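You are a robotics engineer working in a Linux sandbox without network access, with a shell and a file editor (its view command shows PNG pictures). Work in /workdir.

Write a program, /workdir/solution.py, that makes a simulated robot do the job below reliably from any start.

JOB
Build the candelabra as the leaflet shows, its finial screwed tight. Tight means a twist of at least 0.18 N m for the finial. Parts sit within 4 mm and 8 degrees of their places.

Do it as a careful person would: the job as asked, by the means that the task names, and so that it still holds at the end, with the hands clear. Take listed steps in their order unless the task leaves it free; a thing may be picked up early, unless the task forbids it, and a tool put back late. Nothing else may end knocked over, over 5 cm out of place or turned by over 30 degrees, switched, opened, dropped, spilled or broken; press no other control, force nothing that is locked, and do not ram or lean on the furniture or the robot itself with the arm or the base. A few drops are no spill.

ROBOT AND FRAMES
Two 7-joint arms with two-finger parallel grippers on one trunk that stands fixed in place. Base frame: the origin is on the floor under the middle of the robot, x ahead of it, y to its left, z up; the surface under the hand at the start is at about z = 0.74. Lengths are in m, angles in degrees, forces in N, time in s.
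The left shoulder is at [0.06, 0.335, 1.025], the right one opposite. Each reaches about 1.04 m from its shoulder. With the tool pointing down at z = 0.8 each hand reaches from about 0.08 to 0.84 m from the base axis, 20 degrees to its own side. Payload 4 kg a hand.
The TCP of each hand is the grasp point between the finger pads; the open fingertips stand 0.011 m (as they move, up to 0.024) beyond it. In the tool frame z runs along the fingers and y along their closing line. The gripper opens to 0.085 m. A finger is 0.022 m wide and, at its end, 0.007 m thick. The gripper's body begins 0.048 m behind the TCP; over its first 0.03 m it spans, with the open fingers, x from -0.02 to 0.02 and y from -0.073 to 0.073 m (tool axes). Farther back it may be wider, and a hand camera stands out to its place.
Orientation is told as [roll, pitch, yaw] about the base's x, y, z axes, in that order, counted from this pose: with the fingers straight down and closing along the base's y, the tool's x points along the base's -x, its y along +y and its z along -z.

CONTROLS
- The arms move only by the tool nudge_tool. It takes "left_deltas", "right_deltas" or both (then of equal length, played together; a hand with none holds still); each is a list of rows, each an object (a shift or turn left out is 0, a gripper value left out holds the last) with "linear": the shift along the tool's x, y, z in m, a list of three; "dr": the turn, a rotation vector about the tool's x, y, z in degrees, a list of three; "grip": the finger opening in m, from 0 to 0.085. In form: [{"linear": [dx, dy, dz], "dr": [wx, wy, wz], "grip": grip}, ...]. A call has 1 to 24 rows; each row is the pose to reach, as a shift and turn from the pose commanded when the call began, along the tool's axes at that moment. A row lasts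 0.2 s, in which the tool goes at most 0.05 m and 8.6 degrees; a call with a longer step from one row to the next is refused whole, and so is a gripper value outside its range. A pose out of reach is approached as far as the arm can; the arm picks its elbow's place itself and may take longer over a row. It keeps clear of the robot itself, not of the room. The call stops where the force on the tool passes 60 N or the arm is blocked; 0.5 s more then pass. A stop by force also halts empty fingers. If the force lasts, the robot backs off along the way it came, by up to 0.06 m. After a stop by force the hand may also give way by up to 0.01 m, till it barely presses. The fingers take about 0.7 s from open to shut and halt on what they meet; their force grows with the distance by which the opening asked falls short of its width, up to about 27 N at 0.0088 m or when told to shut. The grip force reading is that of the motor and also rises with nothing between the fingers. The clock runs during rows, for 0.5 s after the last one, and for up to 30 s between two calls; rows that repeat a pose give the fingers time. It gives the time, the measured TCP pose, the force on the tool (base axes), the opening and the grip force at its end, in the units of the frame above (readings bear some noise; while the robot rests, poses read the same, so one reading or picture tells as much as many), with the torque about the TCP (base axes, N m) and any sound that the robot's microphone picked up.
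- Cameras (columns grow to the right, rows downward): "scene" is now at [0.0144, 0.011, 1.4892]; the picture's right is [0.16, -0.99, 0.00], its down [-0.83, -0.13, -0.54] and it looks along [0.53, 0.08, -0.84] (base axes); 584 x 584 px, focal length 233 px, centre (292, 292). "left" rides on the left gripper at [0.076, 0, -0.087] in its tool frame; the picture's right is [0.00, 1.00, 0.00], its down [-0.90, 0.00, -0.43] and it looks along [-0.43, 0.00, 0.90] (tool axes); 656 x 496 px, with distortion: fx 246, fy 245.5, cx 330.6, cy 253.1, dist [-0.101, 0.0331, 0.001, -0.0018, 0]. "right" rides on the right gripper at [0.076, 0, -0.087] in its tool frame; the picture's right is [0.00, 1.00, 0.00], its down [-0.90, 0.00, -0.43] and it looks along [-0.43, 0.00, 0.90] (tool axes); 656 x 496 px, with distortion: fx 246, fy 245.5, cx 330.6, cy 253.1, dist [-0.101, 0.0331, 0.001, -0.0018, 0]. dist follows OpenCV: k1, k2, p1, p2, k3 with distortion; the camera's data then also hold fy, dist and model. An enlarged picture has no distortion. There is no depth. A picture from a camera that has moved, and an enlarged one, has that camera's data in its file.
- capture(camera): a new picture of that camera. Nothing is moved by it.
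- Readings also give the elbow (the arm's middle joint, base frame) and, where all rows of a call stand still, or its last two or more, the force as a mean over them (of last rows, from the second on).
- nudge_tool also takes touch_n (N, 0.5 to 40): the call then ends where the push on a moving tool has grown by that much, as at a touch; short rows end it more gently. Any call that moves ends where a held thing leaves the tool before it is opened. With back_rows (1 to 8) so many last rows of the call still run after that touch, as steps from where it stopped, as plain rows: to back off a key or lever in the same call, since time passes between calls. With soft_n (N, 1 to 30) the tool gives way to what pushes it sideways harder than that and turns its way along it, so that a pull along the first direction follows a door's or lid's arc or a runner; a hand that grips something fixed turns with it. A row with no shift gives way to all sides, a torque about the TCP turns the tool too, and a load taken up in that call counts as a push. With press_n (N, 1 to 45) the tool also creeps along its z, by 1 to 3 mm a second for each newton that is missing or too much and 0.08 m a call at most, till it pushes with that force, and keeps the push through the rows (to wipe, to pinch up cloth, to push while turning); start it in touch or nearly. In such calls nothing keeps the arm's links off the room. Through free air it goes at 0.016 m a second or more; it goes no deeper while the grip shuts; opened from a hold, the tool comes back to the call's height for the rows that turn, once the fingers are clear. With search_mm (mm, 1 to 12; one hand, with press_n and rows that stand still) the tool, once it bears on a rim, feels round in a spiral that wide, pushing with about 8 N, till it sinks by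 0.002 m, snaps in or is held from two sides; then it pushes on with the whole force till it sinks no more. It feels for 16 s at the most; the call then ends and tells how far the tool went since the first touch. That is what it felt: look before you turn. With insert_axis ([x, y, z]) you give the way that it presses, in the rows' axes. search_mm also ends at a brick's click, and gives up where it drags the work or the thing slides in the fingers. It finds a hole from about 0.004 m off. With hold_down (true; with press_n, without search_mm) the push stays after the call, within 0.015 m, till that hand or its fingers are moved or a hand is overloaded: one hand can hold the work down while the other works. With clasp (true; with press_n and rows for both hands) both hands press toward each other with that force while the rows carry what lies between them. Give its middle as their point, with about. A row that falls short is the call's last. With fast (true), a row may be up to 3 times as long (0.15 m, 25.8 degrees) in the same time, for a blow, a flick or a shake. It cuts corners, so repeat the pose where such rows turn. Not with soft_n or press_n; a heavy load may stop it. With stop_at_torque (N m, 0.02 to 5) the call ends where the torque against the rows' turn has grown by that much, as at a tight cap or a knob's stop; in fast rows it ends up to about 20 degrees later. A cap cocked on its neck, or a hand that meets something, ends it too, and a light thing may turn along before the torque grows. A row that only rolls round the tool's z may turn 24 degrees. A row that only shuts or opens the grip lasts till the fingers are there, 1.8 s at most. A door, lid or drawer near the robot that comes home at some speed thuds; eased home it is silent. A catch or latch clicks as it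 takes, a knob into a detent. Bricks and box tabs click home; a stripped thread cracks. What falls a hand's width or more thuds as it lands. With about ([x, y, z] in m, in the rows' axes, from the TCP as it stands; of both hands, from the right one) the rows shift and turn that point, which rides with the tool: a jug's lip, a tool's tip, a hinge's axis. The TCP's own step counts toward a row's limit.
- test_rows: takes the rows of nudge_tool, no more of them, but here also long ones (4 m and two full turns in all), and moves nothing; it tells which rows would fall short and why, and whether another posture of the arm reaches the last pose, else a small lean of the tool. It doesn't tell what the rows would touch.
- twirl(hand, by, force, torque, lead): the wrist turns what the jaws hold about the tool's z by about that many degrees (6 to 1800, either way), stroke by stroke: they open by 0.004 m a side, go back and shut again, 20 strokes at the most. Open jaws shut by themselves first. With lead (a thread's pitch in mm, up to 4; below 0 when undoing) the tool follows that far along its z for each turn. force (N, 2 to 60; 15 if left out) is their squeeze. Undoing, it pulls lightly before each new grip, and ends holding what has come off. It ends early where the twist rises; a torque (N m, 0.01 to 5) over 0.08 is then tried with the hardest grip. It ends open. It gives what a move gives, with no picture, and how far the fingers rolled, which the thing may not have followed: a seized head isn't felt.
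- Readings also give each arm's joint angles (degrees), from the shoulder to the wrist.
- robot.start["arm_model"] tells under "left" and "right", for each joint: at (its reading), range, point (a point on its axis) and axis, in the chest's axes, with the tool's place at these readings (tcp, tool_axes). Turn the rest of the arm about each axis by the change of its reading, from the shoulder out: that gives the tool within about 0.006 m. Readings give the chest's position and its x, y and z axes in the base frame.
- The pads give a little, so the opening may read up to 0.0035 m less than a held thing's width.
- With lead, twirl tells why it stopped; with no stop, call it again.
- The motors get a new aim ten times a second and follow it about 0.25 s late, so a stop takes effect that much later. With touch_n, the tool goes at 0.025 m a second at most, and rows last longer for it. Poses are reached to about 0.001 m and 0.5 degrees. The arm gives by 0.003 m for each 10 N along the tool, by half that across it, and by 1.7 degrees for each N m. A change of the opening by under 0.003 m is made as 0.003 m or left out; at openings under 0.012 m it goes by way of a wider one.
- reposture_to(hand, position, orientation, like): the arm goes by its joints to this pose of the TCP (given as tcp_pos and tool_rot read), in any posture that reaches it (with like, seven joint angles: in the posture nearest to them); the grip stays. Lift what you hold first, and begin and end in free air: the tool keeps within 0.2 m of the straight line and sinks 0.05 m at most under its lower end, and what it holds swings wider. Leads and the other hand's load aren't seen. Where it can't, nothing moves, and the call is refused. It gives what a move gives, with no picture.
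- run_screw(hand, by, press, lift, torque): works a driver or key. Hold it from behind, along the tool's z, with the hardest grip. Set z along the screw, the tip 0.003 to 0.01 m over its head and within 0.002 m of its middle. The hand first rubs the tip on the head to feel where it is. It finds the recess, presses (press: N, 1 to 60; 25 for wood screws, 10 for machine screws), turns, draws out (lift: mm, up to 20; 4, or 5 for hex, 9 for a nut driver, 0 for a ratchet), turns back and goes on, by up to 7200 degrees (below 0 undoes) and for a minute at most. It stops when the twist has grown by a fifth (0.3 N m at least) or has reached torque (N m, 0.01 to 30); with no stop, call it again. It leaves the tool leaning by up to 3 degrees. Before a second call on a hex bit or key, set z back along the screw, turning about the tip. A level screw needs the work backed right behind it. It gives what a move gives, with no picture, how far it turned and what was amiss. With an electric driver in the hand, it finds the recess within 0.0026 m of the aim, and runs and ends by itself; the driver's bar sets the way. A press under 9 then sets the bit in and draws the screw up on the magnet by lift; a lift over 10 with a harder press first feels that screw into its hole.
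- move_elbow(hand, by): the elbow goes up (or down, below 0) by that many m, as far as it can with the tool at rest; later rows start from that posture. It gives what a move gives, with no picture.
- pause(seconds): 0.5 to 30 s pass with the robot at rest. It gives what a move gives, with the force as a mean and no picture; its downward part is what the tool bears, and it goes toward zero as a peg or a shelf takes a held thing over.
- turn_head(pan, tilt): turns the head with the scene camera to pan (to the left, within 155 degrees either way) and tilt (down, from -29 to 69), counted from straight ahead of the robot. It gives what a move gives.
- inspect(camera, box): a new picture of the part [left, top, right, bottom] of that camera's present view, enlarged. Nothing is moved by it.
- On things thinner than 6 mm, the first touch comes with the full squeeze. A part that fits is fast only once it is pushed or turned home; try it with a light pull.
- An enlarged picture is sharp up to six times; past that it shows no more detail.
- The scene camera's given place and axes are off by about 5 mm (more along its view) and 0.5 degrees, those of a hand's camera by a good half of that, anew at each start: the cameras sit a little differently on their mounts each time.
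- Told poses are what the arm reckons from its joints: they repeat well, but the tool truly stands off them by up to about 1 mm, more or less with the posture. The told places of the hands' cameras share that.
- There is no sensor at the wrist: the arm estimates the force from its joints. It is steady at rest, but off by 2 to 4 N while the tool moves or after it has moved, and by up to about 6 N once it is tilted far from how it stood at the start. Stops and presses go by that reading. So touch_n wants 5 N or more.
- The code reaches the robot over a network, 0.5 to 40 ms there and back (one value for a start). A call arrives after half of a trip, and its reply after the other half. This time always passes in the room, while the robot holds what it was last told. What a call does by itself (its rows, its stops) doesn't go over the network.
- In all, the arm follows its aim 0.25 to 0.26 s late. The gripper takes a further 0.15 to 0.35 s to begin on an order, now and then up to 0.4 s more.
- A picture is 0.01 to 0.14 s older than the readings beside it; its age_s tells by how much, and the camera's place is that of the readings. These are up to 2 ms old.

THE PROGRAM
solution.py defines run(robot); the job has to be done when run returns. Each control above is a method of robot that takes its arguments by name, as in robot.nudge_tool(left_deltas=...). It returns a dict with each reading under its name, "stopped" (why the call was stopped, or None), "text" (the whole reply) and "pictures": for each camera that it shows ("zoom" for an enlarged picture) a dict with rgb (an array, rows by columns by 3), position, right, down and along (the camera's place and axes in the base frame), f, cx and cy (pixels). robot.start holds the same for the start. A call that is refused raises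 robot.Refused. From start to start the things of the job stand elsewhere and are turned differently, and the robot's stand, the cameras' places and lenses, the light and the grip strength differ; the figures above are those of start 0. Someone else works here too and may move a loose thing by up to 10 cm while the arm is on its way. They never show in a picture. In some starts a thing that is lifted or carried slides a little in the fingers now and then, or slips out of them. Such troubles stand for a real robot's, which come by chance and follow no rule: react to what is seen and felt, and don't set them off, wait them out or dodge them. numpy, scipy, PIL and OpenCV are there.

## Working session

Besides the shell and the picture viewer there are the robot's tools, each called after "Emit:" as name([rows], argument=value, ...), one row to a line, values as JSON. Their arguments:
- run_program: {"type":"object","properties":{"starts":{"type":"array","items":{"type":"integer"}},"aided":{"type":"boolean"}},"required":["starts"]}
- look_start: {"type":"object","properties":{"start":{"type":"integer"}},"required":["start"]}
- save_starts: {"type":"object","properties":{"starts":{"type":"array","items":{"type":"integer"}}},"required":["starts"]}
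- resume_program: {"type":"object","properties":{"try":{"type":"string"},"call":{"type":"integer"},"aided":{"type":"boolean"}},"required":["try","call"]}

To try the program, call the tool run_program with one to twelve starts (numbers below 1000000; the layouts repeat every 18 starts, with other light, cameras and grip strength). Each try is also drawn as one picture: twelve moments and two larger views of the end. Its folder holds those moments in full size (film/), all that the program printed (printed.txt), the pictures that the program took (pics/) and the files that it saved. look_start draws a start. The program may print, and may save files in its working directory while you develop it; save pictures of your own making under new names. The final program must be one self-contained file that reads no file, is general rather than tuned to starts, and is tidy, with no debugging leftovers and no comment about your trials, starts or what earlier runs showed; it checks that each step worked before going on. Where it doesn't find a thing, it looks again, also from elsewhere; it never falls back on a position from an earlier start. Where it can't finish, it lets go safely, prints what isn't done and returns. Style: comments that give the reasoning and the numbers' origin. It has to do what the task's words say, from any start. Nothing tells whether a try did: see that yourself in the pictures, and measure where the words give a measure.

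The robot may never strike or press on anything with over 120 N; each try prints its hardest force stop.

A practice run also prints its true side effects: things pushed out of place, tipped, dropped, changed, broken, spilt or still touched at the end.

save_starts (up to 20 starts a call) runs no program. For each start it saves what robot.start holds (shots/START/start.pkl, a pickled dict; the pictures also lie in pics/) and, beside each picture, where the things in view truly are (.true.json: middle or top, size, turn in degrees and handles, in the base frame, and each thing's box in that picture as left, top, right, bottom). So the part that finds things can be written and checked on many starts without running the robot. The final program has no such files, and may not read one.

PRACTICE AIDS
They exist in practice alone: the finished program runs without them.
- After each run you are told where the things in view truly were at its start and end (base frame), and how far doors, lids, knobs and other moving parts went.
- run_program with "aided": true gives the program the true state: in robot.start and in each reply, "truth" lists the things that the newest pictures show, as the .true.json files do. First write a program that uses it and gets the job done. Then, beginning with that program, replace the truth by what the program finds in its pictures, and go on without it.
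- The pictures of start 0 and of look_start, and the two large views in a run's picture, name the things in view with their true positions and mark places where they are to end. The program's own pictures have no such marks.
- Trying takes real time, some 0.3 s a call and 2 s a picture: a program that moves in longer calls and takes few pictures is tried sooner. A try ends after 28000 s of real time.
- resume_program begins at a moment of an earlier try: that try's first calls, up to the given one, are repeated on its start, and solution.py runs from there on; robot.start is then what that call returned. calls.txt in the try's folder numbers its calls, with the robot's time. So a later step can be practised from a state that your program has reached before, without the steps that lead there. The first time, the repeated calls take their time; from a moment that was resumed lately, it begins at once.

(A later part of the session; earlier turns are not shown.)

```bash
cd /workdir; cat dev/src/80_job.py
```

```text
# ---------------------------------------------------------------- the job

QUARTER = sorted(range(-40, 41, 10), key=abs)  # turns that cover the hub's quarter-turn symmetry


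class Job(Bench):

    def __init__(self, robot):
        super().__init__(robot)
        self.ready = False  # whether the things are found and the cameras calibrated
        self.tight = False  # whether the finial has been screwed down
        self.turns = 0      # how far it has been twirled since it was put on the rod
        self.troubles = 0   # how many there have been since the last part went in
        self.used = []      # the spots where parts have been set down

    # -------- choosing what to do

    def reach(self, point):
        """The level distance of a point from the nearer shoulder."""
        return min(np.hypot(*(point[:2] - hand.shoulder[:2])) for hand in self.hands)

    def hub_turn(self):
        """The hub's heading at which the arms will be in easy reach and over nothing else."""
        around = cKDTree(Room([t for t in self.things if t.shape not in (FOOT, BALL, HUB, FINIAL, RACK)]).points[:, :2])

        def cost(yaw):
            cups = self.foot.T[:3, 3] + 0.112 * np.array([along(yaw + 90 * k) for k in range(4)])
            return max(0, max(map(self.reach, cups)) - 0.6) + 0.5 * max(0, 0.08 - around.query(cups[:, :2])[0].min())

        return min(range(0, 90, 5), key=cost)

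    def seats(self, thing):
        """The goals at which a part can be built in: each free place, at each turn that suits it."""
        goals = []
        for place in (p for p in self.places if p.shape is thing.shape and not p.part):
            T = pose(place.T[:3, 3], rot(Z, self.hub_turn())) if thing.shape is HUB else place.T
            spins = {ARM: (0,), HUB: range(0, 360, 90)}.get(thing.shape, ROUND)
            # Far candles first: later the arm would have to reach over the near ones.
            nearness = 3 * (1 - self.reach(T[:3, 3])) * (thing.shape is CANDLE)
            goals += [(T @ turn(Z, spin), place, nearness) for spin in spins]
        return goals

    def free_room(self, thing):
        """A function that tells how far a point (x, y) is from other things and from the table's edge."""
        tree = cKDTree(Room(self.others(thing)).points[:, :2])
        return lambda xy: min(tree.query(xy)[0], cv2.pointPolygonTest(self.table, tuple(xy), True))

    def spots(self, thing, standing):
        """Goals on free stretches of the table that are in easy reach: upright, or lying as it does now."""
        shape, room, rated = thing.shape, self.free_room(thing), []
        size = 0.02 if shape is CANDLE and standing else shape.radius
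        for xy in itertools.product(np.arange(0.25, 0.72, 0.03), np.arange(-0.45, 0.46, 0.03)):
            if (free := room(xy)) > 0.02 + min(size, 0.035):
                reach = [np.hypot(*(xy - hand.shoulder[:2])) for hand in self.hands]
                under_the_arms = np.hypot(*(xy - self.foot.middle[:2])) < 0.16 + size
                # A spot that was used before may be the reason why the part has to be moved again.
                again = sum(np.hypot(*(xy - other)) < 0.1 for other in self.used)
                rated.append((8 * max(0.06 + size - free, 0) + 3 * max(abs(min(reach) - 0.5) - 0.1, 0) + under_the_arms
                              + 0.5 * again + np.hypot(*(xy - thing.middle[:2])), max(reach) < 0.68, xy))
        chosen = []
        for cost, shared, xy in sorted(rated):  # closer together where a part can pass from hand to hand
            if all(np.hypot(*np.subtract(xy, other)) > (0.04 if shared else 0.08) for _, other in chosen):
                chosen.append((cost, xy))
        up, around = shape.upright if standing else thing.T[2, :3], Room(self.others(thing))
        goals = [(resting(shape, up, yaw, xy), None, cost) for cost, xy in chosen for yaw in ROUND]
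        return [goal for goal in goals if around.distance(apply(goal[0], shape.cloud[::4])) > 0.018]

    def twirl_strain(self, hand, axis):
        """How awkward it is for a hand to hold the finial straight over the start of the thread."""
        return hand.strain_about(hand.compose(np.r_[axis[:2], TABLE + 0.186], -Z, 0))

    def stands(self, foot, behind=None):
        """Goals for the foot at which the finial can be twirled and to which the straight way is free.

        If a part is `behind` the foot, they are 5 cm farther from it.
        """
        room, goals = self.free_room(foot), []
        for bearing in ROUND:
            for distance in np.arange(0.01, 0.2, 0.01):
                T = shifted(foot.T, distance * along(bearing))
                if room(T[:2, 3]) < 0.078:  # its radius is 0.07
                    break
                strain = min(self.twirl_strain(hand, T[:3, 3]) for hand in self.hands)
                if strain < 0.7 and (not behind or apart(T, behind.T)[0] > apart(foot.T, behind.T)[0] + 0.05):
                    goals.append((T, None, strain + 10 * distance))
        return goals

    def onward(self, thing, goals, finals):
        """Those goals on the table from which a part could go on to one of the final ones, with that cost added."""
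        if not goals or not finals:
            return []
        poses, ends = (np.array([goal[0] for goal in some]) for some in (goals, finals))
        room, costs = Room(self.others(thing)), np.full(len(goals), np.inf)
        grips = [grip for grip in grips_of(Thing(thing.shape, poses[0])) if grip.fine or finals[0][1] is None]
        for hand, grip in itertools.product(self.hands, grips):
            puts = ends @ grip.tool
            strains = hand.strain_about(puts)
            for k in np.argsort(strains)[:4]:
                if np.isfinite(strains[k]) and room.clearance(hand, puts[k], grip.width + 0.009) > 3 * MM:
                    costs = np.minimum(costs, hand.strain_about(poses @ grip.tool) + strains[k] + grip.cost)
                    break
        return [(T, None, cost + more) for (T, _, cost), more in zip(goals, costs) if np.isfinite(more)]

    def first_plan(self, thing, goals):
        """The best plan that the robot itself thinks it can follow."""
        room = Room(self.others(thing))
        for plan in itertools.islice(plans(self.hands, thing, goals, self.others(thing), self.troubles), 30):
            hand, lift = plan.hand, plan.lift(plan.pick)
            if hand.held is thing:
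                there, start = [], hand.tool
            elif there := next(Room(self.things).routes(hand, hand.tool, hand.hover(plan.pick), plan.opening), None):
                there, start = [*there, plan.pick, lift[0]], lift[1]
            else:
                log("  no way there", hand.side)
                continue
            load = apply(inverse(plan.grip.tool), thing.shape.cloud)
            carry = next(room.routes(hand, start, plan.over(plan.put), plan.grip.width, load), None)
            if carry:
                self.make_room(hand)
                if hand.can_follow([*there, start, *carry, plan.put, hand.hover(plan.put)]):
                    return plan
            if not carry: log("  no carry", hand.side)
        return None

    def plan_in(self, thing):
        return self.first_plan(thing, self.stands(thing) if thing.shape is FOOT else self.seats(thing))

    def plan_aside(self, thing):
        """Stand a part up on a free spot, or else lay it where it can be stood up."""
        return self.first_plan(thing, self.spots(thing, True)) or self.first_plan(thing, self.spots(thing, False))

    def plan_any(self, thing):
        """Build a part in; else stand it where that can be done; else lay it where it can be stood up."""
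        if plan := self.plan_in(thing):
            return plan
        upright = self.spots(thing, True)
        plan = self.first_plan(thing, self.onward(thing, upright, self.seats(thing)))
        if plan or thing.tilt < 35:
            return plan
        return (self.first_plan(thing, upright)
                or self.first_plan(thing, self.onward(thing, self.spots(thing, False), upright)))

    def in_reach(self, thing, obstacles):
        """Whether a hand could take a thing, were there only the furniture and these obstacles."""
        furniture = [t for t in self.things if t.shape in FURNITURE]
        return any(plans(self.hands, thing, [(thing.T, None, 0)], furniture + obstacles))

    def overshadowed(self):
        """The loose parts that the candelabra will stand over or in front of by the time their turn comes."""
        whole = {}
        for place in self.places:
            T = place.part.T if place.part else whole[place.base].T @ place.offset
            T = pose(T[:3, 3], rot(Z, self.hub_turn())) if place.shape is HUB else T
            whole[place] = place.part or Thing(place.shape, T)
        for thing in self.loose():
            earlier = list(itertools.takewhile(lambda t: t.shape is not thing.shape, whole.values()))
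            if len(earlier) > len(self.built) and np.hypot(*(thing.middle - self.foot.middle)[:2]) < 0.35:
                # The hub's turn is sure only once the finial is on. A hand needs 75 mm to come straight down.
                overhung = len(self.built) >= 4 and any(
                    np.hypot(*(t.cloud - thing.middle)[:, :2].T).min() < 0.075 for t in earlier if t.shape is ARM)
                if overhung or (not self.in_reach(thing, earlier) and self.in_reach(thing, [])):
                    yield thing

    def with_neighbours(self, parts, planner):
        """Some parts with their planner; then, in case they are hemmed in, their neighbours, to be set aside."""
        for part in parts:
            yield part, planner
        for part in parts:
            neighbours = [t for t in self.near(part, 0.07 + part.shape.radius) if t in self.loose()]
            for thing in sorted(neighbours, key=lambda t: np.linalg.norm(t.middle - part.middle)):
                yield thing, self.plan_aside

    def choices(self, shape):
        """The things that might be taken next toward a part of this shape, and how each is to be planned for."""
        if shape is FOOT:
            yield from self.with_neighbours([self.foot], self.plan_in)
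            return
        # The parts nearest to the foot go first, before the candelabra spreads over them.
        parts = sorted(self.loose(shape), key=lambda t: np.linalg.norm(t.middle - self.foot.middle))
        for thing in self.overshadowed():
            yield from self.with_neighbours([thing], self.plan_aside)
            if len(self.built) == 1:
                yield from self.with_neighbours([self.foot], lambda foot: self.first_plan(foot, self.stands(foot, thing)))
        yield from self.with_neighbours(parts, self.plan_any)

    # -------- taking and setting down

    def grasp(self, plan, planner):
        """Look at a thing from just above and close the fingers on it. Returns the plan that was followed."""
        thing, looked = plan.thing, False
        for _ in range(5):
            hand, hover = plan.hand, plan.hand.hover(plan.pick)
            log("plan", thing.shape.name, hand.side, "tilt", round(angle(plan.pick[:3, 2], -Z)), round(angle(plan.put[:3, 2], -Z)), "roll", round(hand.roll(plan.pick)), round(hand.roll(plan.put)), "open", round(plan.opening, 3), round(plan.release, 3), "cost", round(plan.cost, 2), "to", np.round(plan.goal[:3, 3], 3), bool(plan.place), "rise", round(plan.rise[2], 3))
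            distance, degrees = apart(hand.tool, hover)
            if looked and distance < 0.035 and degrees < 32:
                break
            self.travel(hand, hover, plan.opening)
            before = thing.T
            self.close_look(hand, thing)
            distance, degrees = apart(before, thing.T)
            if not looked or distance > 2 * MM or degrees > 3:  # else the plan has been borne out
                plan, looked = planner(thing), True
            if plan is None:
                raise Trouble(f"the {thing.shape.name} can't be taken as it lies")
        else:
            raise Trouble(f"no grip on the {thing.shape.name} bears a closer look")
        hand.move([hover, backed(plan.pick, 0.05)], 0.025, plan.opening)
        hand.move([plan.pick], 0.005, touch_n=8)
        hand.set_fingers(0)
        log("  gripped", hand.opening, posture_text(hand))
        if not hand.grips(plan.grip.width):
            hand.set_fingers(plan.opening)
            raise Trouble(f"the fingers didn't close on the {thing.shape.name}")
        return plan

    def take(self, plan):
        """Lift a thing that has been grasped, and bring it to its goal."""
        hand, plan.thing.setbacks = plan.hand, 0
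        hand.held, hand.grip, hand.hold, hand.slipped = plan.thing, plan.grip, inverse(plan.grip.tool), False
        up, back = plan.lift(hand.tool)
        hand.move([up], 0.008)
        hand.move([back], 0.02)
        self.deliver(plan)

    def shift_foot(self, plan):
        """The foot is so heavy that the arm gives by 8 mm. It is raised just clear and set down in one move."""
        hand, by, up = plan.hand, (plan.goal - self.foot.T)[:3, 3] * (1, 1, 0), 0.014 * Z
        path = [shifted(hand.tool, shift) for shift in (0, up, up + by, by)]
        try:
            hand.play(steps(path, max(4 * MM, (np.linalg.norm(by) + 0.03) / 20), 8))
        finally:
            self.foot.T = pose(np.r_[(hand.tool @ inverse(plan.grip.tool))[:2, 3], TABLE])
            self.let_go(hand, plan.release)
        self.measure(hand.look(self.foot.cloud), self.foot)

    def lower(self, hand, goal, entry):
        """Bring the held part down onto a goal until it touches, slowly at the mouth and at the seat."""
        put, up = goal @ inverse(hand.hold), goal[:3, 2] if entry else Z
        hand.move([shifted(put, up * (entry + 0.02)), shifted(put, up * (entry + 4 * MM))], 0.015, touch_n=10)
        log("  above", np.round((hand.tool[:3, 3] - put[:3, 3]) * 1e3, 1))
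        # The arm stops 0.25 s late and is 3.3 N/mm stiff: at 1 mm a row it adds 4 N to the 6 N of the touch.
        mouth = np.arange(entry + 2.5 * MM, max(entry - 5 * MM, 3 * MM), -1.5 * MM)
        shaft = np.arange(entry - 8 * MM, 4 * MM, -4 * MM)
        heights = np.r_[mouth, shaft, np.arange(3 * MM, -2.1 * MM, -1 * MM)]
        stopped = hand.play([shifted(put, up * h) for h in heights], touch_n=6)
        log("  lowered", np.round((hand.tool[:3, 3] - put[:3, 3]) * 1e3, 1), stopped and stopped[30:62], hand.readings[hand.side + "_wrist_force"], posture_text(hand))
        self.check_hold(hand)

    @staticmethod
    def check_hold(hand):
        hand.slipped |= not hand.grips(hand.grip.width)
        if hand.slipped:
            raise Trouble(f"the {hand.held.shape.name} has slipped in the fingers")

    @staticmethod
    def let_go(hand, opening):
        """Open the fingers and draw them back; the part stays where it was held."""
        hand.held = None
        hand.set_fingers(opening)
        hand.move([backed(hand.tool, 0.03), hand.hover(hand.tool)], 0.02)

    @staticmethod
< truncated lines 265-339 >
...y([MM, MM, 3]))
            best = max(best, (quality, moved(x)), key=lambda f: f[0])
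            if quality > 0.45:
                break
        log("  turn", round(best[0], 2), arms and round(apart(best[1], hub.T)[1], 1))
        if best[0] < 0.3:
            return self.measure(views[0], hub, QUARTER)
        move = best[1] @ inverse(hub.T)
        for thing in self.built[1:]:
            thing.T = move @ thing.T

    def insert(self, plan):
        """Lower the held part into its place, and ease it in if it catches. If that fails, lift it out again."""
        hand, thing, place = plan.hand, plan.thing, plan.place
        goal = self.nearest_turn(thing, place.T)
        up = goal[:3, 2]
        # The finial comes to rest on the start of the thread, 7.5 mm above its seat.
        home = 7.5 * MM if thing.shape is FINIAL else 0
        mouth = place.entry - home - 6 * MM  # higher than this, the part hasn't entered

        def height():
            self.check_hold(hand)
            return (thing.T - goal)[2, 3] - home

        self.lower(hand, goal, place.entry)
        caught = height() > 8 * MM
        for radius in (0, 1.5 * MM, 2.5 * MM, 0):
            before = height()
            if before < 1 * MM:
                break
            # Rocking about its axis frees a peg that has wedged; circling finds a hole from its rim.
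            circling = radius * (before > mouth)
            swings = [shifted(turn(up, 2 * np.sin(k * np.pi / 3), thing.T[:3, 3]) @ hand.tool, circling * along(30 * k))
                      for k in range(1, 13 if circling else 6)]
            hand.press(swings + [hand.tool] * 2, -up, 6)
            log("  ROCKED", radius, np.round((thing.T - goal)[:3, 3] * 1e3, 1))
            if 1 * MM < height() < mouth:
                # 9 N is about half of what tips the candelabra when it bears on a cup.
                hand.press([hand.tool] * int(np.clip(height() / MM, 6, 24)), -up, 9)
                log("  PRESSED", np.round((thing.T - goal)[:3, 3] * 1e3, 1))
        out = shifted(hand.tool, up * (mouth + 0.021 - height()))
        entered = height() < 2.5 * MM and np.hypot(*(thing.T - goal)[:2, 3]) < 4 * MM
        if entered and caught and thing.shape is ARM:  # it may have swivelled in the fingers instead of going in
            entered = self.in_hand(hand, hand.look(thing.cloud)) and height() < 8 * MM
            log("  after rocking", round(height() * 1e3, 1))
        if not entered:
            thing.setbacks += 1
            log("  SETBACK")
            return hand.move([out], 0.008)
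        place.part = thing
        if thing.shape is FINIAL:
            self.turns = 0
            return self.screw(hand)
        self.let_go(hand, plan.release)
        self.confirm(hand.look(cube(thing.middle, 0.7 * thing.shape.radius)), place)

    def twirl(self, hand, by, torque):
        """Returns how far the fingers rolled before the twist stopped them or made them slip, or None if it didn't."""
        reply = hand.call("twirl", hand=hand.side, by=by, force=20, torque=torque, lead=1.25)
        log("TWIRL", torque, reply.get("fingers rolled"), reply["stopped"], np.round(hand.tool[:3, 3], 4))
        rolled, why = abs(reply.get("fingers rolled", 0)), reply["stopped"]
        self.turns += rolled / 360
        if why and "torque" not in why and "too hard" not in why:
            raise Trouble(f"the twirling was stopped: {why}")
        return rolled if why else None

    def screw(self, hand):
        """Twirl the finial down its six turns of 1.25 mm, and tighten it.

        The twist that the arm reckons is off by up to 0.15 N m, so a stop at 0.3 counts as the seat
        only if it comes again at once. A weak grip slips before that twist; it has given all it can
        after a seventh turn. Then a stroke toward 0.45 adds a margin, and the 0.18 asked for must stop the next.
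        """
        hub, finial = self.places[2].part, self.places[3]
        hand.held = None
        for _ in range(8):
            rolled = self.twirl(hand, 1800, 0.3)
            if self.turns > 7 or (rolled is not None and rolled < 45):
                self.twirl(hand, 90, 0.45)
                if self.twirl(hand, 90, 0.18) is not None:
                    self.tight = True
                    break
        self.let_go(hand, 0.044)
        view = hand.look(cube(finial.part.middle, 0.045))
        self.measure(view, hub, QUARTER)  # the finial may have dragged it round
        self.confirm(view, finial)
        if not self.tight:
            raise Trouble("the finial isn't tight")

    def screw_again(self):
        """Bring the open fingers down round a finial that stands on the rod, and screw on."""
        finial = self.places[3].part
        hand = min(self.hands, key=lambda hand: self.twirl_strain(hand, finial.middle))
        self.travel(hand, hand.hover(hand.compose(finial.middle + 0.013 * Z, -Z, 0)), 0.044)
        self.measure(hand.look(cube(finial.middle, 0.045)), self.places[2].part)
        grip = hand.compose(np.r_[self.foot.middle[:2], finial.T[2, 3] + 0.043], -Z, 0)
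        hand.move([backed(grip, 0.04), grip], 0.005, touch_n=8)
        self.screw(hand)

    # -------- checking what is built

    def sighting(self, views, place):
        """The pose at which pictures show a place's part, or None, and whether it is seated."""
        shape = place.shape
        others = skins([t for t in self.built if t is not place.part])
        goal = self.nearest_turn(place.part, place.T) if place.part else place.T
        spin = 15 if shape in (BALL, FINIAL, HUB) else 2
        T, quality = fit_pose(shape, views, goal, spread((2.5, 2.5, 1.5), (1.5, 1.5, spin)), others=others, tries=16,
                              enough=shape.good)
        for height in place.entry * np.array([0.5, 1]) if quality < 0.7 * shape.good else ():
            perched = fit_pose(shape, views, shifted(goal, Z * height), spread(4, (8, 8, spin)), others=others, tries=10,
                               enough=shape.good)
            if perched[1] - 0.1 > quality:  # a freer fit always finds a little more
                T, quality = perched[0], perched[1] - 0.1
        off = apply(T, shape.centre) - apply(goal, shape.centre)
        log("  seated", shape.name, np.round(off * 1e3, 1), round(angle(T[:3, 2], goal[:3, 2]), 1), "q", round(quality, 2), "" if place.part else "(empty)")
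        keep(views[0], [(shape, T)], "seated_" + shape.name, others)
        if quality < 0.7 * shape.good:  # at an empty place, chance edges give up to half of a good fit
            return None, False
        # A seated arm droops by 1.3 mm. A part can't be beside its seat and as low, so the height tells most.
        seated = (off[2] < (2 if shape is ARM else 3) * MM and np.linalg.norm(off) < 7 * MM
                  and angle(T[:3, 2], goal[:3, 2]) < 7)
        return (goal if seated and shape is not ARM else T), seated

    def confirm(self, view, place):
        """Check a part that has just gone in. It stays on the record till an audit says otherwise."""
        T, seated = self.sighting([view], place)
        if not seated:
            raise Trouble(f"the {place.shape.name} isn't seen sitting in its place")
        place.part.T = T

    def record(self, place, T, seated):
        """Note what was seen at a place. A part that is there but askew counts as loose, and is returned in a list."""
        thing, place.part = place.part or Thing(place.shape, T), None
        self.things = self.others(thing)
        if place.shape is FINIAL and not seated:
            self.tight = False
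        if T is None:
            return []
        threaded = place.shape is FINIAL and angle(T[:3, 2], Z) < 7 and np.hypot(*(T - place.T)[:2, 3]) < 3 * MM
        thing.T, place.part = T, thing if seated or threaded else None
        self.things.append(thing)
        return [] if place.part else [thing]

    def look_down(self, point, half, distance, slant, rolls):
        """Views of a point from above and from several sides."""
        hand, views = self.nearer_hand(point), []
        for roll in rolls:
            self.travel(hand, self.viewpoint(hand, point, distance, roll, (slant, 0)), FULL)
            views.append(hand.look(cube(point, half)))
        return views

    def audit(self):
        """Look the candelabra over and bring the record up to date. Returns the parts that sit on it askew."""
        views = self.look_down(self.foot.T[:3, 3] + 0.17 * Z, (0.11, 0.11, 0.08), 0.27, 0.17, (-50, 50))
        self.measure(views[0], self.foot)
        if self.places[2].part:
            self.measure_turn(views)
        askew = []
        for place in self.places[:0:-1]:
            # What bears a seated part is seated itself.
            if place.part and not any(p.part for p in self.places if p.base is place or p is place.cover):
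                T, seated = self.sighting(views, place)
                if not seated:  # nothing comes off the record on one look
                    middle = apply(place.T, place.shape.centre)
                    T, seated = self.sighting(self.look_down(middle, place.shape.radius, 0.2, 0.4, (80, -80)), place)
                askew += self.record(place, T, seated)
        for place in self.places[1:]:  # a part that slipped from the fingers may have dropped into its place
            if not place.part and place.shape is self.wanted() and not askew:
                askew += self.record(place, *self.sighting(views, place))
        return askew

    # -------- the course of the work

    def prepare(self):
        for hand in self.hands:
            hand.untangle()
        self.survey()
        self.sweep()
        if FOOT in self.missing():
            raise Trouble("the foot isn't to be found")
        self.places[0].part = self.foot or self.loose(FOOT)[0]
        feet = [self.calibrate(hand) for hand in self.hands[::-1]]
        self.head_error = (np.mean(feet, axis=0) - self.foot.T[:3, 3]) * (1, 1, 0)
        for thing in self.things:
            thing.T = shifted(thing.T, self.head_error)
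        self.foot.T = pose(np.mean(feet, axis=0))
        self.table = self.table + self.head_error[:2].astype(np.float32)
        self.ready = True

    def wanted(self):
        """The shape that has to be handled next, if any."""
        if len(self.built) == 1 and min(self.twirl_strain(hand, self.foot.middle) for hand in self.hands) > 0.9:
            return FOOT
        return next((p.shape for p in self.places if not p.part or (p.shape is FINIAL and not self.tight)), None)

    def advance(self):
        """Take one part one stage further."""
        shape = self.wanted()
        for hand in self.hands:
            hand.untangle()
        if hand := self.holder:
            thing = hand.held
            plan = (thing.shape is shape and thing.setbacks < 3 and self.plan_in(thing)) or self.plan_aside(thing)
            if not plan:
                raise Trouble(f"the {thing.shape.name} can't be put anywhere")
            return self.deliver(plan)
        if self.places[3].part and not self.tight:
            return self.screw_again()
        for thing, planner in self.choices(shape):
            if plan := planner(thing):
                return (self.shift_foot if thing is self.foot else self.take)(self.grasp(plan, planner))
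        doubtful = [thing for thing in self.loose(shape) if not thing.examined]
        if not doubtful:
            raise Trouble(f"no {shape.name} is to be found" if shape in self.missing() else f"no {shape.name} can be taken")
        for thing in doubtful:  # from afar it may only have seemed hemmed in
            hand = self.nearer_hand(thing.middle)
            self.travel(hand, self.viewpoint(hand, thing.middle, 0.22, slant=(0.4, 0)), FULL)
            self.close_look(hand, thing)

    def draw_back(self, hand):
        """Get a hand, and what it still holds, out from between the things."""
        if hand.held:
            hand.set_fingers(0)
            if hand.opening < 3 * MM:  # the part has fallen out
                hand.held = None
            elif hand.slipped:  # the fingers have caught it again, and it isn't known how far it hangs out
                self.set_down_here(hand)
        room = Room(self.others(hand.held))
        if hand.held:
            hand.held.setbacks += 1
            hand.move([shifted(hand.tool, room.rise(hand.held))], 0.008)
        if room.clearance(hand, hand.tool, hand.opening) < 0.02:
            hand.move([backed(hand.tool, 0.05)], 0.01)
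        hand.untangle()

    def recover(self):
        """Bring the hands clear, and find out anew where everything is."""
        for hand in self.hands:
            with contextlib.suppress(Trouble):  # as far as it gets; the next move plans from there
                self.draw_back(hand)
        view = self.head_view()
        self.find_fixtures(view)
        unseen = self.find_parts(view, self.audit())
        if (hand := self.holder) and (plan := self.plan_aside(hand.held)):
            self.deliver(plan)
        if not self.holder:
            self.sweep([thing.middle for thing in unseen])

    def leave(self, hand):
        """Set down what a hand still holds, on a free spot or else straight below, and park the hand."""
        with contextlib.suppress(Trouble):
            if hand.held and (plan := self.plan_aside(hand.held)):
                self.deliver(plan)
        with contextlib.suppress(Trouble):
            if hand.held:
                self.set_down_here(hand)
            self.travel(hand, hand.park)

    def build(self):
        """Work on until a last look finds all built, or until fifteen steps in a row have added nothing."""
        best = idle = 0
        troubled = done = False
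        while idle < 15 and not done:
            if self.ready and not troubled and not self.holder: checkpoint(self)
            try:
                if not self.ready:
                    self.prepare()
                elif troubled:
                    self.recover()
                troubled = False
                if self.wanted():
                    self.advance()
                else:
                    self.audit()
                    done = not self.wanted()
            except (Trouble, ValueError, cv2.error) as trouble:  # the last two: a picture with nothing to compute on
                print("Looking again:", trouble)
                log("TROUBLE", trouble)
                troubled = True
                self.troubles += 1
            idle += 1
            if len(self.built) > best:
                best, idle, self.troubles = len(self.built), 0, 0
        for hand in sorted(self.hands, key=lambda hand: hand is not self.holder):
            self.leave(hand)
        undone = [f"place the {p.shape.name}" for p in self.places if not p.part] + ["tighten the finial"] * (not self.tight)
        print("Not done: " + ", ".join(undone or ["the last check"]) + "." if not done else "The candelabra is built.")


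def run(robot):
    Job(robot).build()
```

```bash
cd /workdir; sed -n 262,342p dev/src/80_job.py; cat dev/src/60_plan.py
```

```text
        hand.move([backed(hand.tool, 0.03), hand.hover(hand.tool)], 0.02)

    @staticmethod
    def nearest_turn(thing, goal):
        """A round part fits at any turn about its axis: keep the one it has."""
        if thing.shape is ARM:
            return goal
        return pose(goal[:3, 3], swing(thing.T[:3, 2], goal[:3, 2]) @ thing.T[:3, :3])

    def deliver(self, plan):
        """Carry the held part to its goal, and aim by one picture that shows them both."""
        hand, thing, place = plan.hand, plan.thing, plan.place
        self.travel(hand, plan.over(plan.put))
        target = place.base.part.cloud if place else apply(plan.goal, thing.shape.cloud)
        view = hand.look(np.r_[thing.cloud, target])
        seen = self.in_hand(hand, view)
        distance, degrees = apart(inverse(hand.hold), plan.grip.tool)
        if distance > 5 * MM or degrees > 6 or (place and not present_grip(hand).fine):
            log("  SLID", round(distance * 1e3, 1), round(degrees, 1))
            return  # it has slid too far for this plan's clearances
        if place is None:
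            keep(view, [(thing.shape, thing.T)], "down_" + thing.shape.name)
            self.set_down(plan, seen and thing.setbacks < 2)
        elif seen:
            self.measure(view, place.base.part)
            self.insert(plan)
        else:
            thing.setbacks += 2

    def set_down(self, plan, sure):
        """If it isn't sure how the part sits in the fingers, it may hang lower, and the table is felt for from higher up."""
        hand, thing = plan.hand, plan.thing
        goal = self.nearest_turn(thing, plan.goal)
        self.lower(hand, goal, 0 if sure else 0.03)
        if sure and (thing.T - goal)[2, 3] > 8 * MM:
            raise Trouble(f"something is in the way where the {thing.shape.name} was to be set down")
        self.let_go(hand, plan.release)
        self.used.append(thing.middle[:2])

    def set_down_here(self, hand):
        """Lower what a hand holds straight down till it touches, and let go of it."""
        drop = hand.held.cloud[:, 2].min() - TABLE + 2 * MM
        hand.play(steps([hand.tool, shifted(hand.tool, -drop * Z)], 2 * MM, 8), touch_n=6)
        self.let_go(hand, min(hand.opening + 0.012, FULL))

    # -------- building in

    def measure(self, view, base, turns=None):
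        """Fit a built part, and carry the rest of the candelabra along. A hub is tried at `turns`, if given."""
        others = skins([t for t in self.built if t is not base] + [hand.held for hand in self.hands if hand.held])
        # Foot and hub stand level at known heights; an arm hangs in its socket with some play.
        level = spread((3, 3, 0.01), (0.01, 0.01, 3 if turns else 0.01))
        sigma = spread((3, 3, 0.3), (0.4, 0.4, 2)) if base.shape is ARM else level
        T, quality = max((fit_pose(base.shape, [view], base.T @ turn(Z, degrees), sigma, others=others, tries=10, enough=0.5)
                          for degrees in turns or (0,)), key=lambda f: f[1])
        log("  base", base.shape.name, np.round((T - base.T)[:3, 3] * 1e3, 1), round(apart(T, base.T)[1], 1), "at", np.round(T[:3, 3], 4), "q", round(quality, 2))
        keep(view, [(base.shape, T)] + [(h.held.shape, h.held.T) for h in self.hands if h.held], "over_" + base.shape.name, others)
        if quality < 0.3:
            raise Trouble(f"the {base.shape.name} isn't where it was")
        if base.shape is ARM:
            move, riders = T @ inverse(base.T), [p.part for p in self.places[1:] if p.part and p.base.part is base]
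        else:
            move, riders = pose((T - base.T)[:3, 3] * (1, 1, 0)), self.built
        for thing in riders:
            thing.T = move @ thing.T
        base.T = T

    def measure_turn(self, views):
        """Find how the hub is turned: by its arms, which show that far better, or else by its sockets."""
        hub = self.places[2].part
        arms = [p.offset for p in self.places if p.shape is ARM and p.part]
        best = 0, None
        for degrees in sorted(range(-180, 180, 4), key=abs) if arms else ():
            def moved(x):
                return shifted(hub.T, (x[0], x[1], 0)) @ turn(Z, degrees + x[2])

            x, quality = fit(ARM, [v for v in views for _ in arms],
                             lambda x: [inverse(v.T) @ moved(x) @ arm for v in views for arm in arms], np.array([MM, MM, 3]))
            best = max(best, (quality, moved(x)), key=lambda f: f[0])
            if quality > 0.45:
                break


# ---------------------------------------------------------------- the things and their places

class Thing:
    def __init__(self, shape, T):
        self.shape, self.T = shape, T
        self.setbacks = 0      # how often something has gone wrong with it since it was taken
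        self.examined = False  # whether a hand's camera has had a close look at it

    @property
    def middle(self):
        return apply(self.T, self.shape.centre)

    @property
    def cloud(self):
        return apply(self.T, self.shape.cloud)

    @property
    def skin(self):
        return apply(self.T, self.shape.skin)

    @property
    def tilt(self):
        return angle(self.T[:3, 2], Z)


class Place:
    """Where a part belongs: at a fixed pose on the part of another place."""

    def __init__(self, shape, base, offset, entry):
        self.shape, self.base, self.offset = shape, base, offset
        self.entry = entry * MM  # how far above its seat the part first meets what it goes on or into
        self.part = None
        self.cover = None        # the place right on top of this one

    @property
    def T(self):
        return self.base.part.T @ self.offset


def places_of_the_leaflet():
    """All places in the leaflet's order; the heights follow from the parts' sizes."""
    foot = Place(FOOT, None, None, 0)
    ball, hub, finial = (Place(shape, foot, pose(Z * height * MM), 148 - height)
                         for shape, height in ((BALL, 60), (HUB, 110), (FINIAL, 136)))
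    arms = [Place(ARM, hub, turn(Z, 90 * k) @ pose(np.array([20.6, 0, 5.6]) * MM), 20.4) for k in range(4)]
    dishes = [Place(DISH, arm, pose(np.array([91, 0, 35.8]) * MM), 24.2) for arm in arms]
    candles = [Place(CANDLE, arm, pose(np.array([91, 0, 40]) * MM), 20) for arm in arms]
    for lower, upper in zip([foot, ball, hub, *arms, *dishes], [ball, hub, finial, *dishes, *candles]):
        lower.cover = upper
    return [foot, ball, hub, finial, *arms, *dishes, *candles]


# ---------------------------------------------------------------- grips

class Grip:
    """A way to hold a shape. `tool` is the tool's pose in the shape's frame.

    The pads close along y on a point that lies `depth` beyond the TCP. The tool points along z,
    leaning about y by `pitch`; above 0 that puts the camera over the part.
    """

    def __init__(self, point, y, pitch, depth, width, cost, fine=True, z=-Z):
        z = rot(y, pitch) @ z
        self.tool = pose(np.array(point) * MM - depth * MM * z, np.c_[np.cross(y, z), y, z])
        self.width, self.cost = width * MM, cost
        self.fine = fine  # good enough to build the part in with


def on_axis(tool):
    """Whether a tool (in a round part's frame) can twirl it: within 3 degrees and 2 mm of its axis."""
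    return angle(tool[:3, 2], -Z) < 3 and np.hypot(*tool[:2, 3]) < 2 * MM


def present_grip(hand):
    """The grip that a hand has on what it holds, after any sliding."""
    grip = copy.copy(hand.grip)
    grip.tool = inverse(hand.hold)
    grip.fine = on_axis(grip.tool) if hand.held.shape is FINIAL else grip.fine
    return grip


def grips_of(thing):
    """The grips worth trying on a thing as it lies, the deeper and straighter ones cheaper."""
    shape, standing = thing.shape, thing.tilt < 35
    level = heading(np.cross(thing.T[2, :3], Z))  # the closing line that is level on a lying part
    around = np.arange(15, 375, 30 if shape is BALL else 15) if standing else (level, level + 180)
    pitches = (0, 30, 45, -30) if standing else (45, -45, 33, -33, 57, -57, 90, -90, 120, -120)

    def round_grips(point, width, depths, azimuths=around, cost=0.0, fine=True):
        return [Grip(point, along(a), p, d, width, cost + 0.3 * k + 0.1 * (p < 0), fine)
                for a in azimuths for p in pitches for k, d in enumerate(depths)]

    if shape is FOOT:
        return round_grips((0, 0, 120), 8, (8,))
    if shape is BALL:
        return round_grips((0, 0, 25), 49, (6, 12))
    if shape is HUB:
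        return round_grips((0, 0, 15), 60, (7, 13, 18))
    if shape is DISH:
        return round_grips((0, 0, 14), 59, (9, 14, 18))
    if shape is CANDLE:
        # It is built in by its upper end; lying hemmed in, it can be drawn out by any other.
        spare = [grip for z in (12, 35, 60) for grip in round_grips((0, 0, z), 20, (17, 23), cost=2, fine=False)]
        return round_grips((0, 0, 85), 20, (6,) if standing else (17, 23)) + spare * (not standing)
    if shape is FINIAL:
        grips = round_grips((0, 0, 35), 26, (8,) if standing else (14, 20.5))
        for grip in grips:
            grip.fine = on_axis(grip.tool)
        # Held from end to end, it can only be laid down elsewhere.
        return grips + [Grip((0, 0, 30), y, lean, depth, 60, 2, False, along(level - 90)) for y in (Z, -Z)
                        for lean in (0, 20, -20, 35, -35) for depth in (8, 13) if not standing]
    # An arm is built in by the top of its arch, with the peg toward the camera, which then sees the
    # socket. Lying, it is taken by its cup, which has to be closed on in the arm's plane.
    sides = (0, 180, 15, 165, -15, 195)
    cup = round_grips((91, 0, 50), 26.8, (17, 20), around if standing else sides, 1, False)
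    arch = [Grip((23, 0, 45), y, p, d, 9.6, 0.3 * k, y is Y) for y in (Y, -Y)
            for p in (0, 20, -20, 35, -35) for k, d in enumerate((8, 15))]
    if standing:
        return arch + cup
    # Where its cup is hemmed in, it can still be drawn out by its bar, which runs at these slopes.
    down = -np.sign(thing.T[2, 1]) * Y
    return cup + [Grip((x, 0, z), rot(Y, slope + half) @ Z, p, d, 10, 3, False, down)
                  for x, z, slope in ((45.6, 24.3, 60), (58.5, 10.5, 30), (74.4, 8.3, -15), (23, 45, 0))
                  for half in (0, 180) for p in (0, 25, -25, 45, -45) for d in (17, 21)]


# ---------------------------------------------------------------- planning a pick and a placing

class Plan:
    """A hand takes a thing with a grip and sets it at a goal: a place, or a spot on the table."""

    def __init__(self, hand, thing, grip, rise, goal, place):
        self.hand, self.thing, self.grip, self.rise, self.goal, self.place = hand, thing, grip, rise, goal, place
        self.put = goal @ grip.tool
        self.opening = self.release = None  # how wide the fingers stand before the pick and after the placing

    @property
    def pick(self):
        return self.thing.T @ self.grip.tool

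    def lift(self, pick):
        """The way out from the pick: clear of any hole the part stands in, then back along the tool."""
        up = shifted(pick, self.rise)
        return [up, up if self.thing.shape is FOOT else backed(up, 0.04)]

    def over(self, put):
        """Where the part waits above its goal, off to the side so that the camera sees the goal."""
        if self.place is None:
            return shifted(put, 0.035 * Z)
        above, aside = shifted(put, Z * (self.place.entry + 0.022)), -unit(put[:3, 0] * (1, 1, 0))
        camera, part = apply(above, CAMERA), apply(above @ inverse(self.grip.tool), self.thing.shape.centre)
        # The foot lies far below, so a part that is 17 degrees in radius in the picture can hide all of it.
        base = self.place.base.part
        hidden = base.shape is FOOT and angle(part - camera, base.T[:3, 3] - 0.04 * aside - camera) < 12
        return next((T for d in (0.1,) * int(hidden) + (0.04, 0.02)
                     if np.isfinite(self.hand.strain(T := shifted(above, d * aside)))), above)


class Room:
    """All that a hand and its load must keep clear of."""

    def __init__(self, things):
        self.points = np.concatenate([t.cloud for t in things])
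        self.tall = self.points[self.points[:, 2] > TABLE + 0.1]
        self.tree = cKDTree(self.points)

    def distance(self, points):
        """How near some points come to the things, up to 35 mm."""
        return self.tree.query(points, distance_upper_bound=0.035)[0].min(initial=0.035)

    def rise(self, thing):
        """The shift that takes a thing 7 mm clear of whatever it stands in, on or against."""
        up, heights = thing.T[:3, 2] if thing.tilt < 12 else Z, np.arange(0.008, 0.1, 0.004)
        return up * next((h for h in heights if self.distance(thing.cloud + up * h) > 7 * MM), heights[-1])

    def clearance(self, hand, T, opening, load=None):
        """The least distance of hand, forearm and load (points in the tool frame) from the things and the table."""
        boxes = hand_boxes(opening)
        least = min(headroom(boxes, T) + 2 * MM, gap(boxes, T, self.points))
        if load is not None:
            load = apply(T, load)
            least = min(least, self.distance(load) - 4 * MM, load[:, 2].min() - TABLE + 0.005)
        # The forearm is 0.05 m in radius; as much again at the elbow, whose place the robot picks.
        _, elbow, wrist, _ = hand.links(T[:3, 3], T[:3, 2])
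        share = np.clip((self.tall - wrist) @ (elbow - wrist) / hand.FORE ** 2, 0, 1)
        distance = np.linalg.norm(self.tall - wrist - share[:, None] * (elbow - wrist), axis=1)
        return (distance - 0.055 - 0.05 * share).min(initial=least)

    def along(self, hand, path, opening, load=None, enough=0.0):
        """The least clearance along a path; the search ends at the first that isn't enough."""
        least = 1
        for T in [path[0]] + steps(path, 0.015, 8):
            least = min(least, self.clearance(hand, T, opening, load))
            if least < enough:
                break
        return least

    def sidestep(self, hand, T, opening, load):
        """The nearest pose beside T from which the way up is free, if there is one."""
        least = min(0.012, self.clearance(hand, T, opening, load) - 2 * MM)
        for distance, bearing in [(0, 0), *itertools.product((0.04, 0.08, 0.12), range(0, 360, 45))]:
            S = shifted(T, distance * along(bearing))
            if (np.isfinite(hand.strain(S)) and self.along(hand, [S, shifted(S, 0.15 * Z)], opening, load, 0.018) > 0.018
                    and self.along(hand, [T, S], opening, load, least) > least):
                return S
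        return T

    def routes(self, hand, A, B, opening, load=None):
        """The free ways between two poses as rows: first the wide and low ones, last those round a corner.

        The arm follows 0.25 s late and cuts corners by about half a row, so narrow ways get short rows.
        """
        ends = [self.clearance(hand, T, opening, load) for T in (A, B)]
        for spare, widening, round_corners in ((0.025, 0.3, False), (0.012, 0.1, False), (0.012, 0, True)):
            out, back = (self.sidestep(hand, T, opening, load) if round_corners else T for T in (A, B))
            for height in np.arange(min(A[2, 3], B[2, 3]), TABLE + 0.46, 0.035):
                path = [A, *hand.route(out, back, height), B]
                if all(self.clearance(hand, T, opening, load)
                       > min(spare, *(end - 2 * MM + widening * apart(T, E)[0] for end, E in zip(ends, (A, B))))
                       for T in steps(path, 0.02, 10)):
                    yield steps(path, 1.8 * spare, 8)


def plans(hands, thing, goals, others, troubles=0):
    """The workable plans for a thing, the best first. Goals are (pose, place or None, cost).

    After troubles the grips' costs are shuffled a little, so that what failed isn't simply repeated.
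    """
    shape, room = thing.shape, Room(others)
    holders = [hand for hand in hands if hand.held is thing]
    grips = [present_grip(hand) for hand in holders] or grips_of(thing)
    grips = [g for g in grips if goals and (g.fine or goals[0][1] is None)]
    if not grips:
        return
    hands, rise = holders or hands, room.rise(thing)
    tools = np.array([g.tool for g in grips])
    picks, puts = thing.T @ tools, np.array([g[0] for g in goals]) @ tools[:, None]
    heights = np.array([0.035 if place is None else place.entry + 0.03 for _, place, _ in goals])
    random, costs = np.random.default_rng(troubles), []
    for hand in hands:
        # Turning and travelling cost time, and the hand that is at work already is the nearer one.
        rolls = hand.roll(picks)
        first = (hand.strain_about(picks) + [g.cost for g in grips] + min(troubles, 4) * 0.4 * random.random(len(grips))
                 + abs(rolls - hand.roll(hand.tool)) / 900 + np.linalg.norm(thing.middle - hand.tool[:3, 3]) / 2)
        first = np.zeros(1) if holders else first
        costs.append(first[:, None] + hand.strain_about(puts, heights) + [g[2] for g in goals]
                     + abs(hand.roll(puts) - rolls[:, None]) / 900)
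    costs = np.array(costs)
    checked = {}

    def freedom(plan, at, T, way, load):
        """The best opening for the fingers at a pose, and the clearance on the ways in and out."""
        key = (plan.hand.side, T is plan.goal, *np.round(at[:3].ravel(), 3))
        if key not in checked:
            width, own = plan.grip.width, apply(T, shape.cloud)
            best = (-1, 0)
            if gap(hand_boxes(width + 3 * MM), at, own) > 0:
                for spare in (0.018, 0.009):
                    opening = min(width + spare, FULL)
                    free = room.along(plan.hand, [at, backed(at, HOVER)], opening)
                    free = min(free, *(3 * MM + gap(hand_boxes(opening), backed(at, d), own) for d in (0, 0.015, 0.03)))
                    best = max(best, (free, opening), key=lambda b: min(b[0], 7 * MM))
                    if best[0] > 7 * MM or best[0] < -0.01:
                        break
            if best[0] > 0:
                best = min(best[0], room.along(plan.hand, [at, *way], width),
                           room.clearance(plan.hand, way[-1], width, load)), best[1]
            checked[key] = best
        return checked[key]

    waiting = []
    for index in np.argsort(costs, axis=None)[:np.isfinite(costs).sum()]:
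        while waiting and waiting[0][0] <= costs.flat[index]:
            yield heapq.heappop(waiting)[2]
        h, g, k = np.unravel_index(index, costs.shape)
        plan = Plan(hands[h], thing, grips[g], rise, *goals[k][:2])
        load = apply(inverse(plan.grip.tool), shape.cloud)
        at_pick, plan.opening = (1, None) if holders else freedom(plan, plan.pick, thing.T, plan.lift(plan.pick), load)
        if at_pick < 2.5 * MM:
            continue
        way_in = [shifted(plan.put, Z * heights[k]), plan.over(plan.put)]
        at_goal, plan.release = freedom(plan, plan.put, plan.goal, way_in, load)
        if at_goal >= 2.5 * MM:
            plan.cost = costs.flat[index] + sum(max(0, 1 - free / (7 * MM)) for free in (at_pick, at_goal))
            heapq.heappush(waiting, (plan.cost, index, plan))
    while waiting:
        yield heapq.heappop(waiting)[2]
```

```bash
cd /workdir; sed -n 95,175p runs/039_start73/calls.txt | cut -c1-170; ls runs/039_start73/pics | grep png | tr '\n' ' ' | cut -c1-2500
```

```text
95 144.5 s inspect
96 144.5 s inspect
97 144.6 s inspect
98 144.6 s inspect
99 144.6 s inspect
100 144.6 s inspect
101 149.1 s test_rows
102 153.5 s nudge_tool
103 154.2 s nudge_tool
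104 155.2 s pause
105 155.2 s inspect
106 155.2 s test_rows
107 158.2 s nudge_tool
108 159.2 s pause
109 159.2 s inspect
110 175.2 s test_rows
111 175.2 s test_rows
112 177.1 s nudge_tool
113 178.1 s pause
114 178.1 s inspect
115 183.0 s test_rows
116 183.0 s test_rows
117 184.7 s nudge_tool
118 185.7 s pause
119 185.7 s inspect
120 190.1 s test_rows
121 191.2 s nudge_tool
122 193.9 s nudge_tool
123 195.7 s nudge_tool
124 196.6 s nudge_tool
125 197.5 s nudge_tool
126 197.6 s test_rows
127 199.7 s nudge_tool
128 200.8 s pause
129 200.8 s inspect
130 203.8 s test_rows
131 203.8 s test_rows
132 204.5 s nudge_tool
133 205.6 s pause
134 205.6 s inspect
135 210.8 s nudge_tool
136 213.5 s nudge_tool
137 215.4 s nudge_tool
138 219.7 s nudge_tool
139 221.7 s nudge_tool
140 225.0 s nudge_tool
141 226.9 s nudge_tool
142 228.4 s nudge_tool
143 229.1 s nudge_tool
144 230.1 s pause
145 230.1 s inspect
146 231.3 s test_rows
147 236.8 s nudge_tool
148 237.6 s nudge_tool
149 238.6 s turn_head
150 238.6 s inspect
151 238.7 s inspect
152 238.7 s inspect
153 238.7 s inspect
154 238.7 s inspect
155 238.7 s inspect
156 243.0 s test_rows
157 248.2 s nudge_tool
158 249.1 s nudge_tool
159 250.1 s pause
160 250.1 s inspect
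161 250.1 s test_rows
162 253.2 s nudge_tool
163 254.2 s pause
164 254.2 s inspect
165 261.4 s test_rows
166 263.8 s nudge_tool
167 264.8 s pause
168 264.8 s inspect
169 264.9 s test_rows
170 269.6 s nudge_tool
171 270.6 s pause
172 270.6 s inspect
173 277.6 s test_rows
174 282.3 s nudge_tool
175 283.3 s pause
000_left.png 000_right.png 000_scene.png 001_left.png 002_right.png 003_scene.png 012_zoom.png 013_zoom.png 014_zoom.png 015_zoom.png 016_zoom.png 017_zoom.png 024_zoom.png 028_zoom.png 033_zoom.png 038_zoom.png 048_zoom.png 053_zoom.png 057_zoom.png 062_zoom.png 070_zoom.png 082_zoom.png 091_zoom.png 097_zoom.png 1003_zoom.png 1009_zoom.png 1014_zoom.png 1021_zoom.png 1025_zoom.png 1033_zoom.png 1034_zoom.png 1035_zoom.png 1036_zoom.png 1037_zoom.png 1038_zoom.png 1042_zoom.png 1046_zoom.png 1050_zoom.png 1054_zoom.png 1061_zoom.png 1066_zoom.png 1072_zoom.png 1076_zoom.png 1082_zoom.png 1086_zoom.png 1091_zoom.png 1092_zoom.png 1093_zoom.png 1094_zoom.png 1095_zoom.png 1096_zoom.png 1100_zoom.png 1104_zoom.png 1111_zoom.png 1119_zoom.png 1123_zoom.png 1130_zoom.png 1134_zoom.png 113_zoom.png 1140_zoom.png 1144_zoom.png 114_zoom.png 1150_zoom.png 1154_zoom.png 115_zoom.png 116_zoom.png 117_zoom.png 118_zoom.png 124_zoom.png 128_zoom.png 134_zoom.png 140_zoom.png 151_zoom.png 156_zoom.png 169_zoom.png 175_zoom.png 176_zoom.png 177_zoom.png 178_zoom.png 179_zoom.png 180_zoom.png 185_zoom.png 190_zoom.png 194_zoom.png 199_zoom.png 203_zoom.png 208_zoom.png 213_zoom.png 217_zoom.png 225_zoom.png 229_zoom.png 236_zoom.png 240_zoom.png 247_zoom.png 252_zoom.png 258_zoom.png 259_zoom.png 260_zoom.png 261_zoom.png 262_zoom.png 263_zoom.png 269_zoom.png 273_zoom.png 281_zoom.png 288_zoom.png 293_zoom.png 299_zoom.png 303_zoom.png 310_zoom.png 314_zoom.png 320_zoom.png 324_zoom.png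 331_zoom.png 332_zoom.png 333_zoom.png 334_zoom.png 335_zoom.png 336_zoom.png 341_zoom.png 345_zoom.png 354_zoom.png 361_zoom.png 366_zoom.png 373_zoom.png 377_zoom.png 384_zoom.png 388_zoom.png 395_zoom.png 399_zoom.png 403_zoom.png 404_zoom.png 405_zoom.png 406_zoom.png 407_zoom.png 408_zoom.png 414_zoom.png 418_zoom.png 426_zoom.png 433_zoom.png 437_zoom.png 445_zoom.png 449_zoom.png 455_zoom.png 459_zoom.png 467_zoom.png 471_zoom.png 477_zoom.png 478_zoom.png 479_zoom.png 480_zoom.png 481_zoom.png 482_zoom.png 486_zoom.png 490_zoom.png 495_zoom.png 499_zoom.png 505_zoom.png 509_zoom.png 515_zoom.png 520_zoom.png 527_zoom.png 531_zoom.png 535_zoom.png 536_zoom.png 537_zoom.png 538_zoom.png 539_zoom.png 540_zoom.png 544_zoom.png 548_zoom.png 556_zoom.png 563_zoom.png 567_zoom.png 573_zoom.png 577_zoom.png 585_zoom.png 589_zoom.png 597_zoom.png 601_zoom.png 606_zoom.png 607_zoom.png 608_zoom.png 609_zoom.png 610_zoom.png 611_zoom.png 616_zoom.png 620_zoom.png 624_zoom.png 628_zoom.png 6
```

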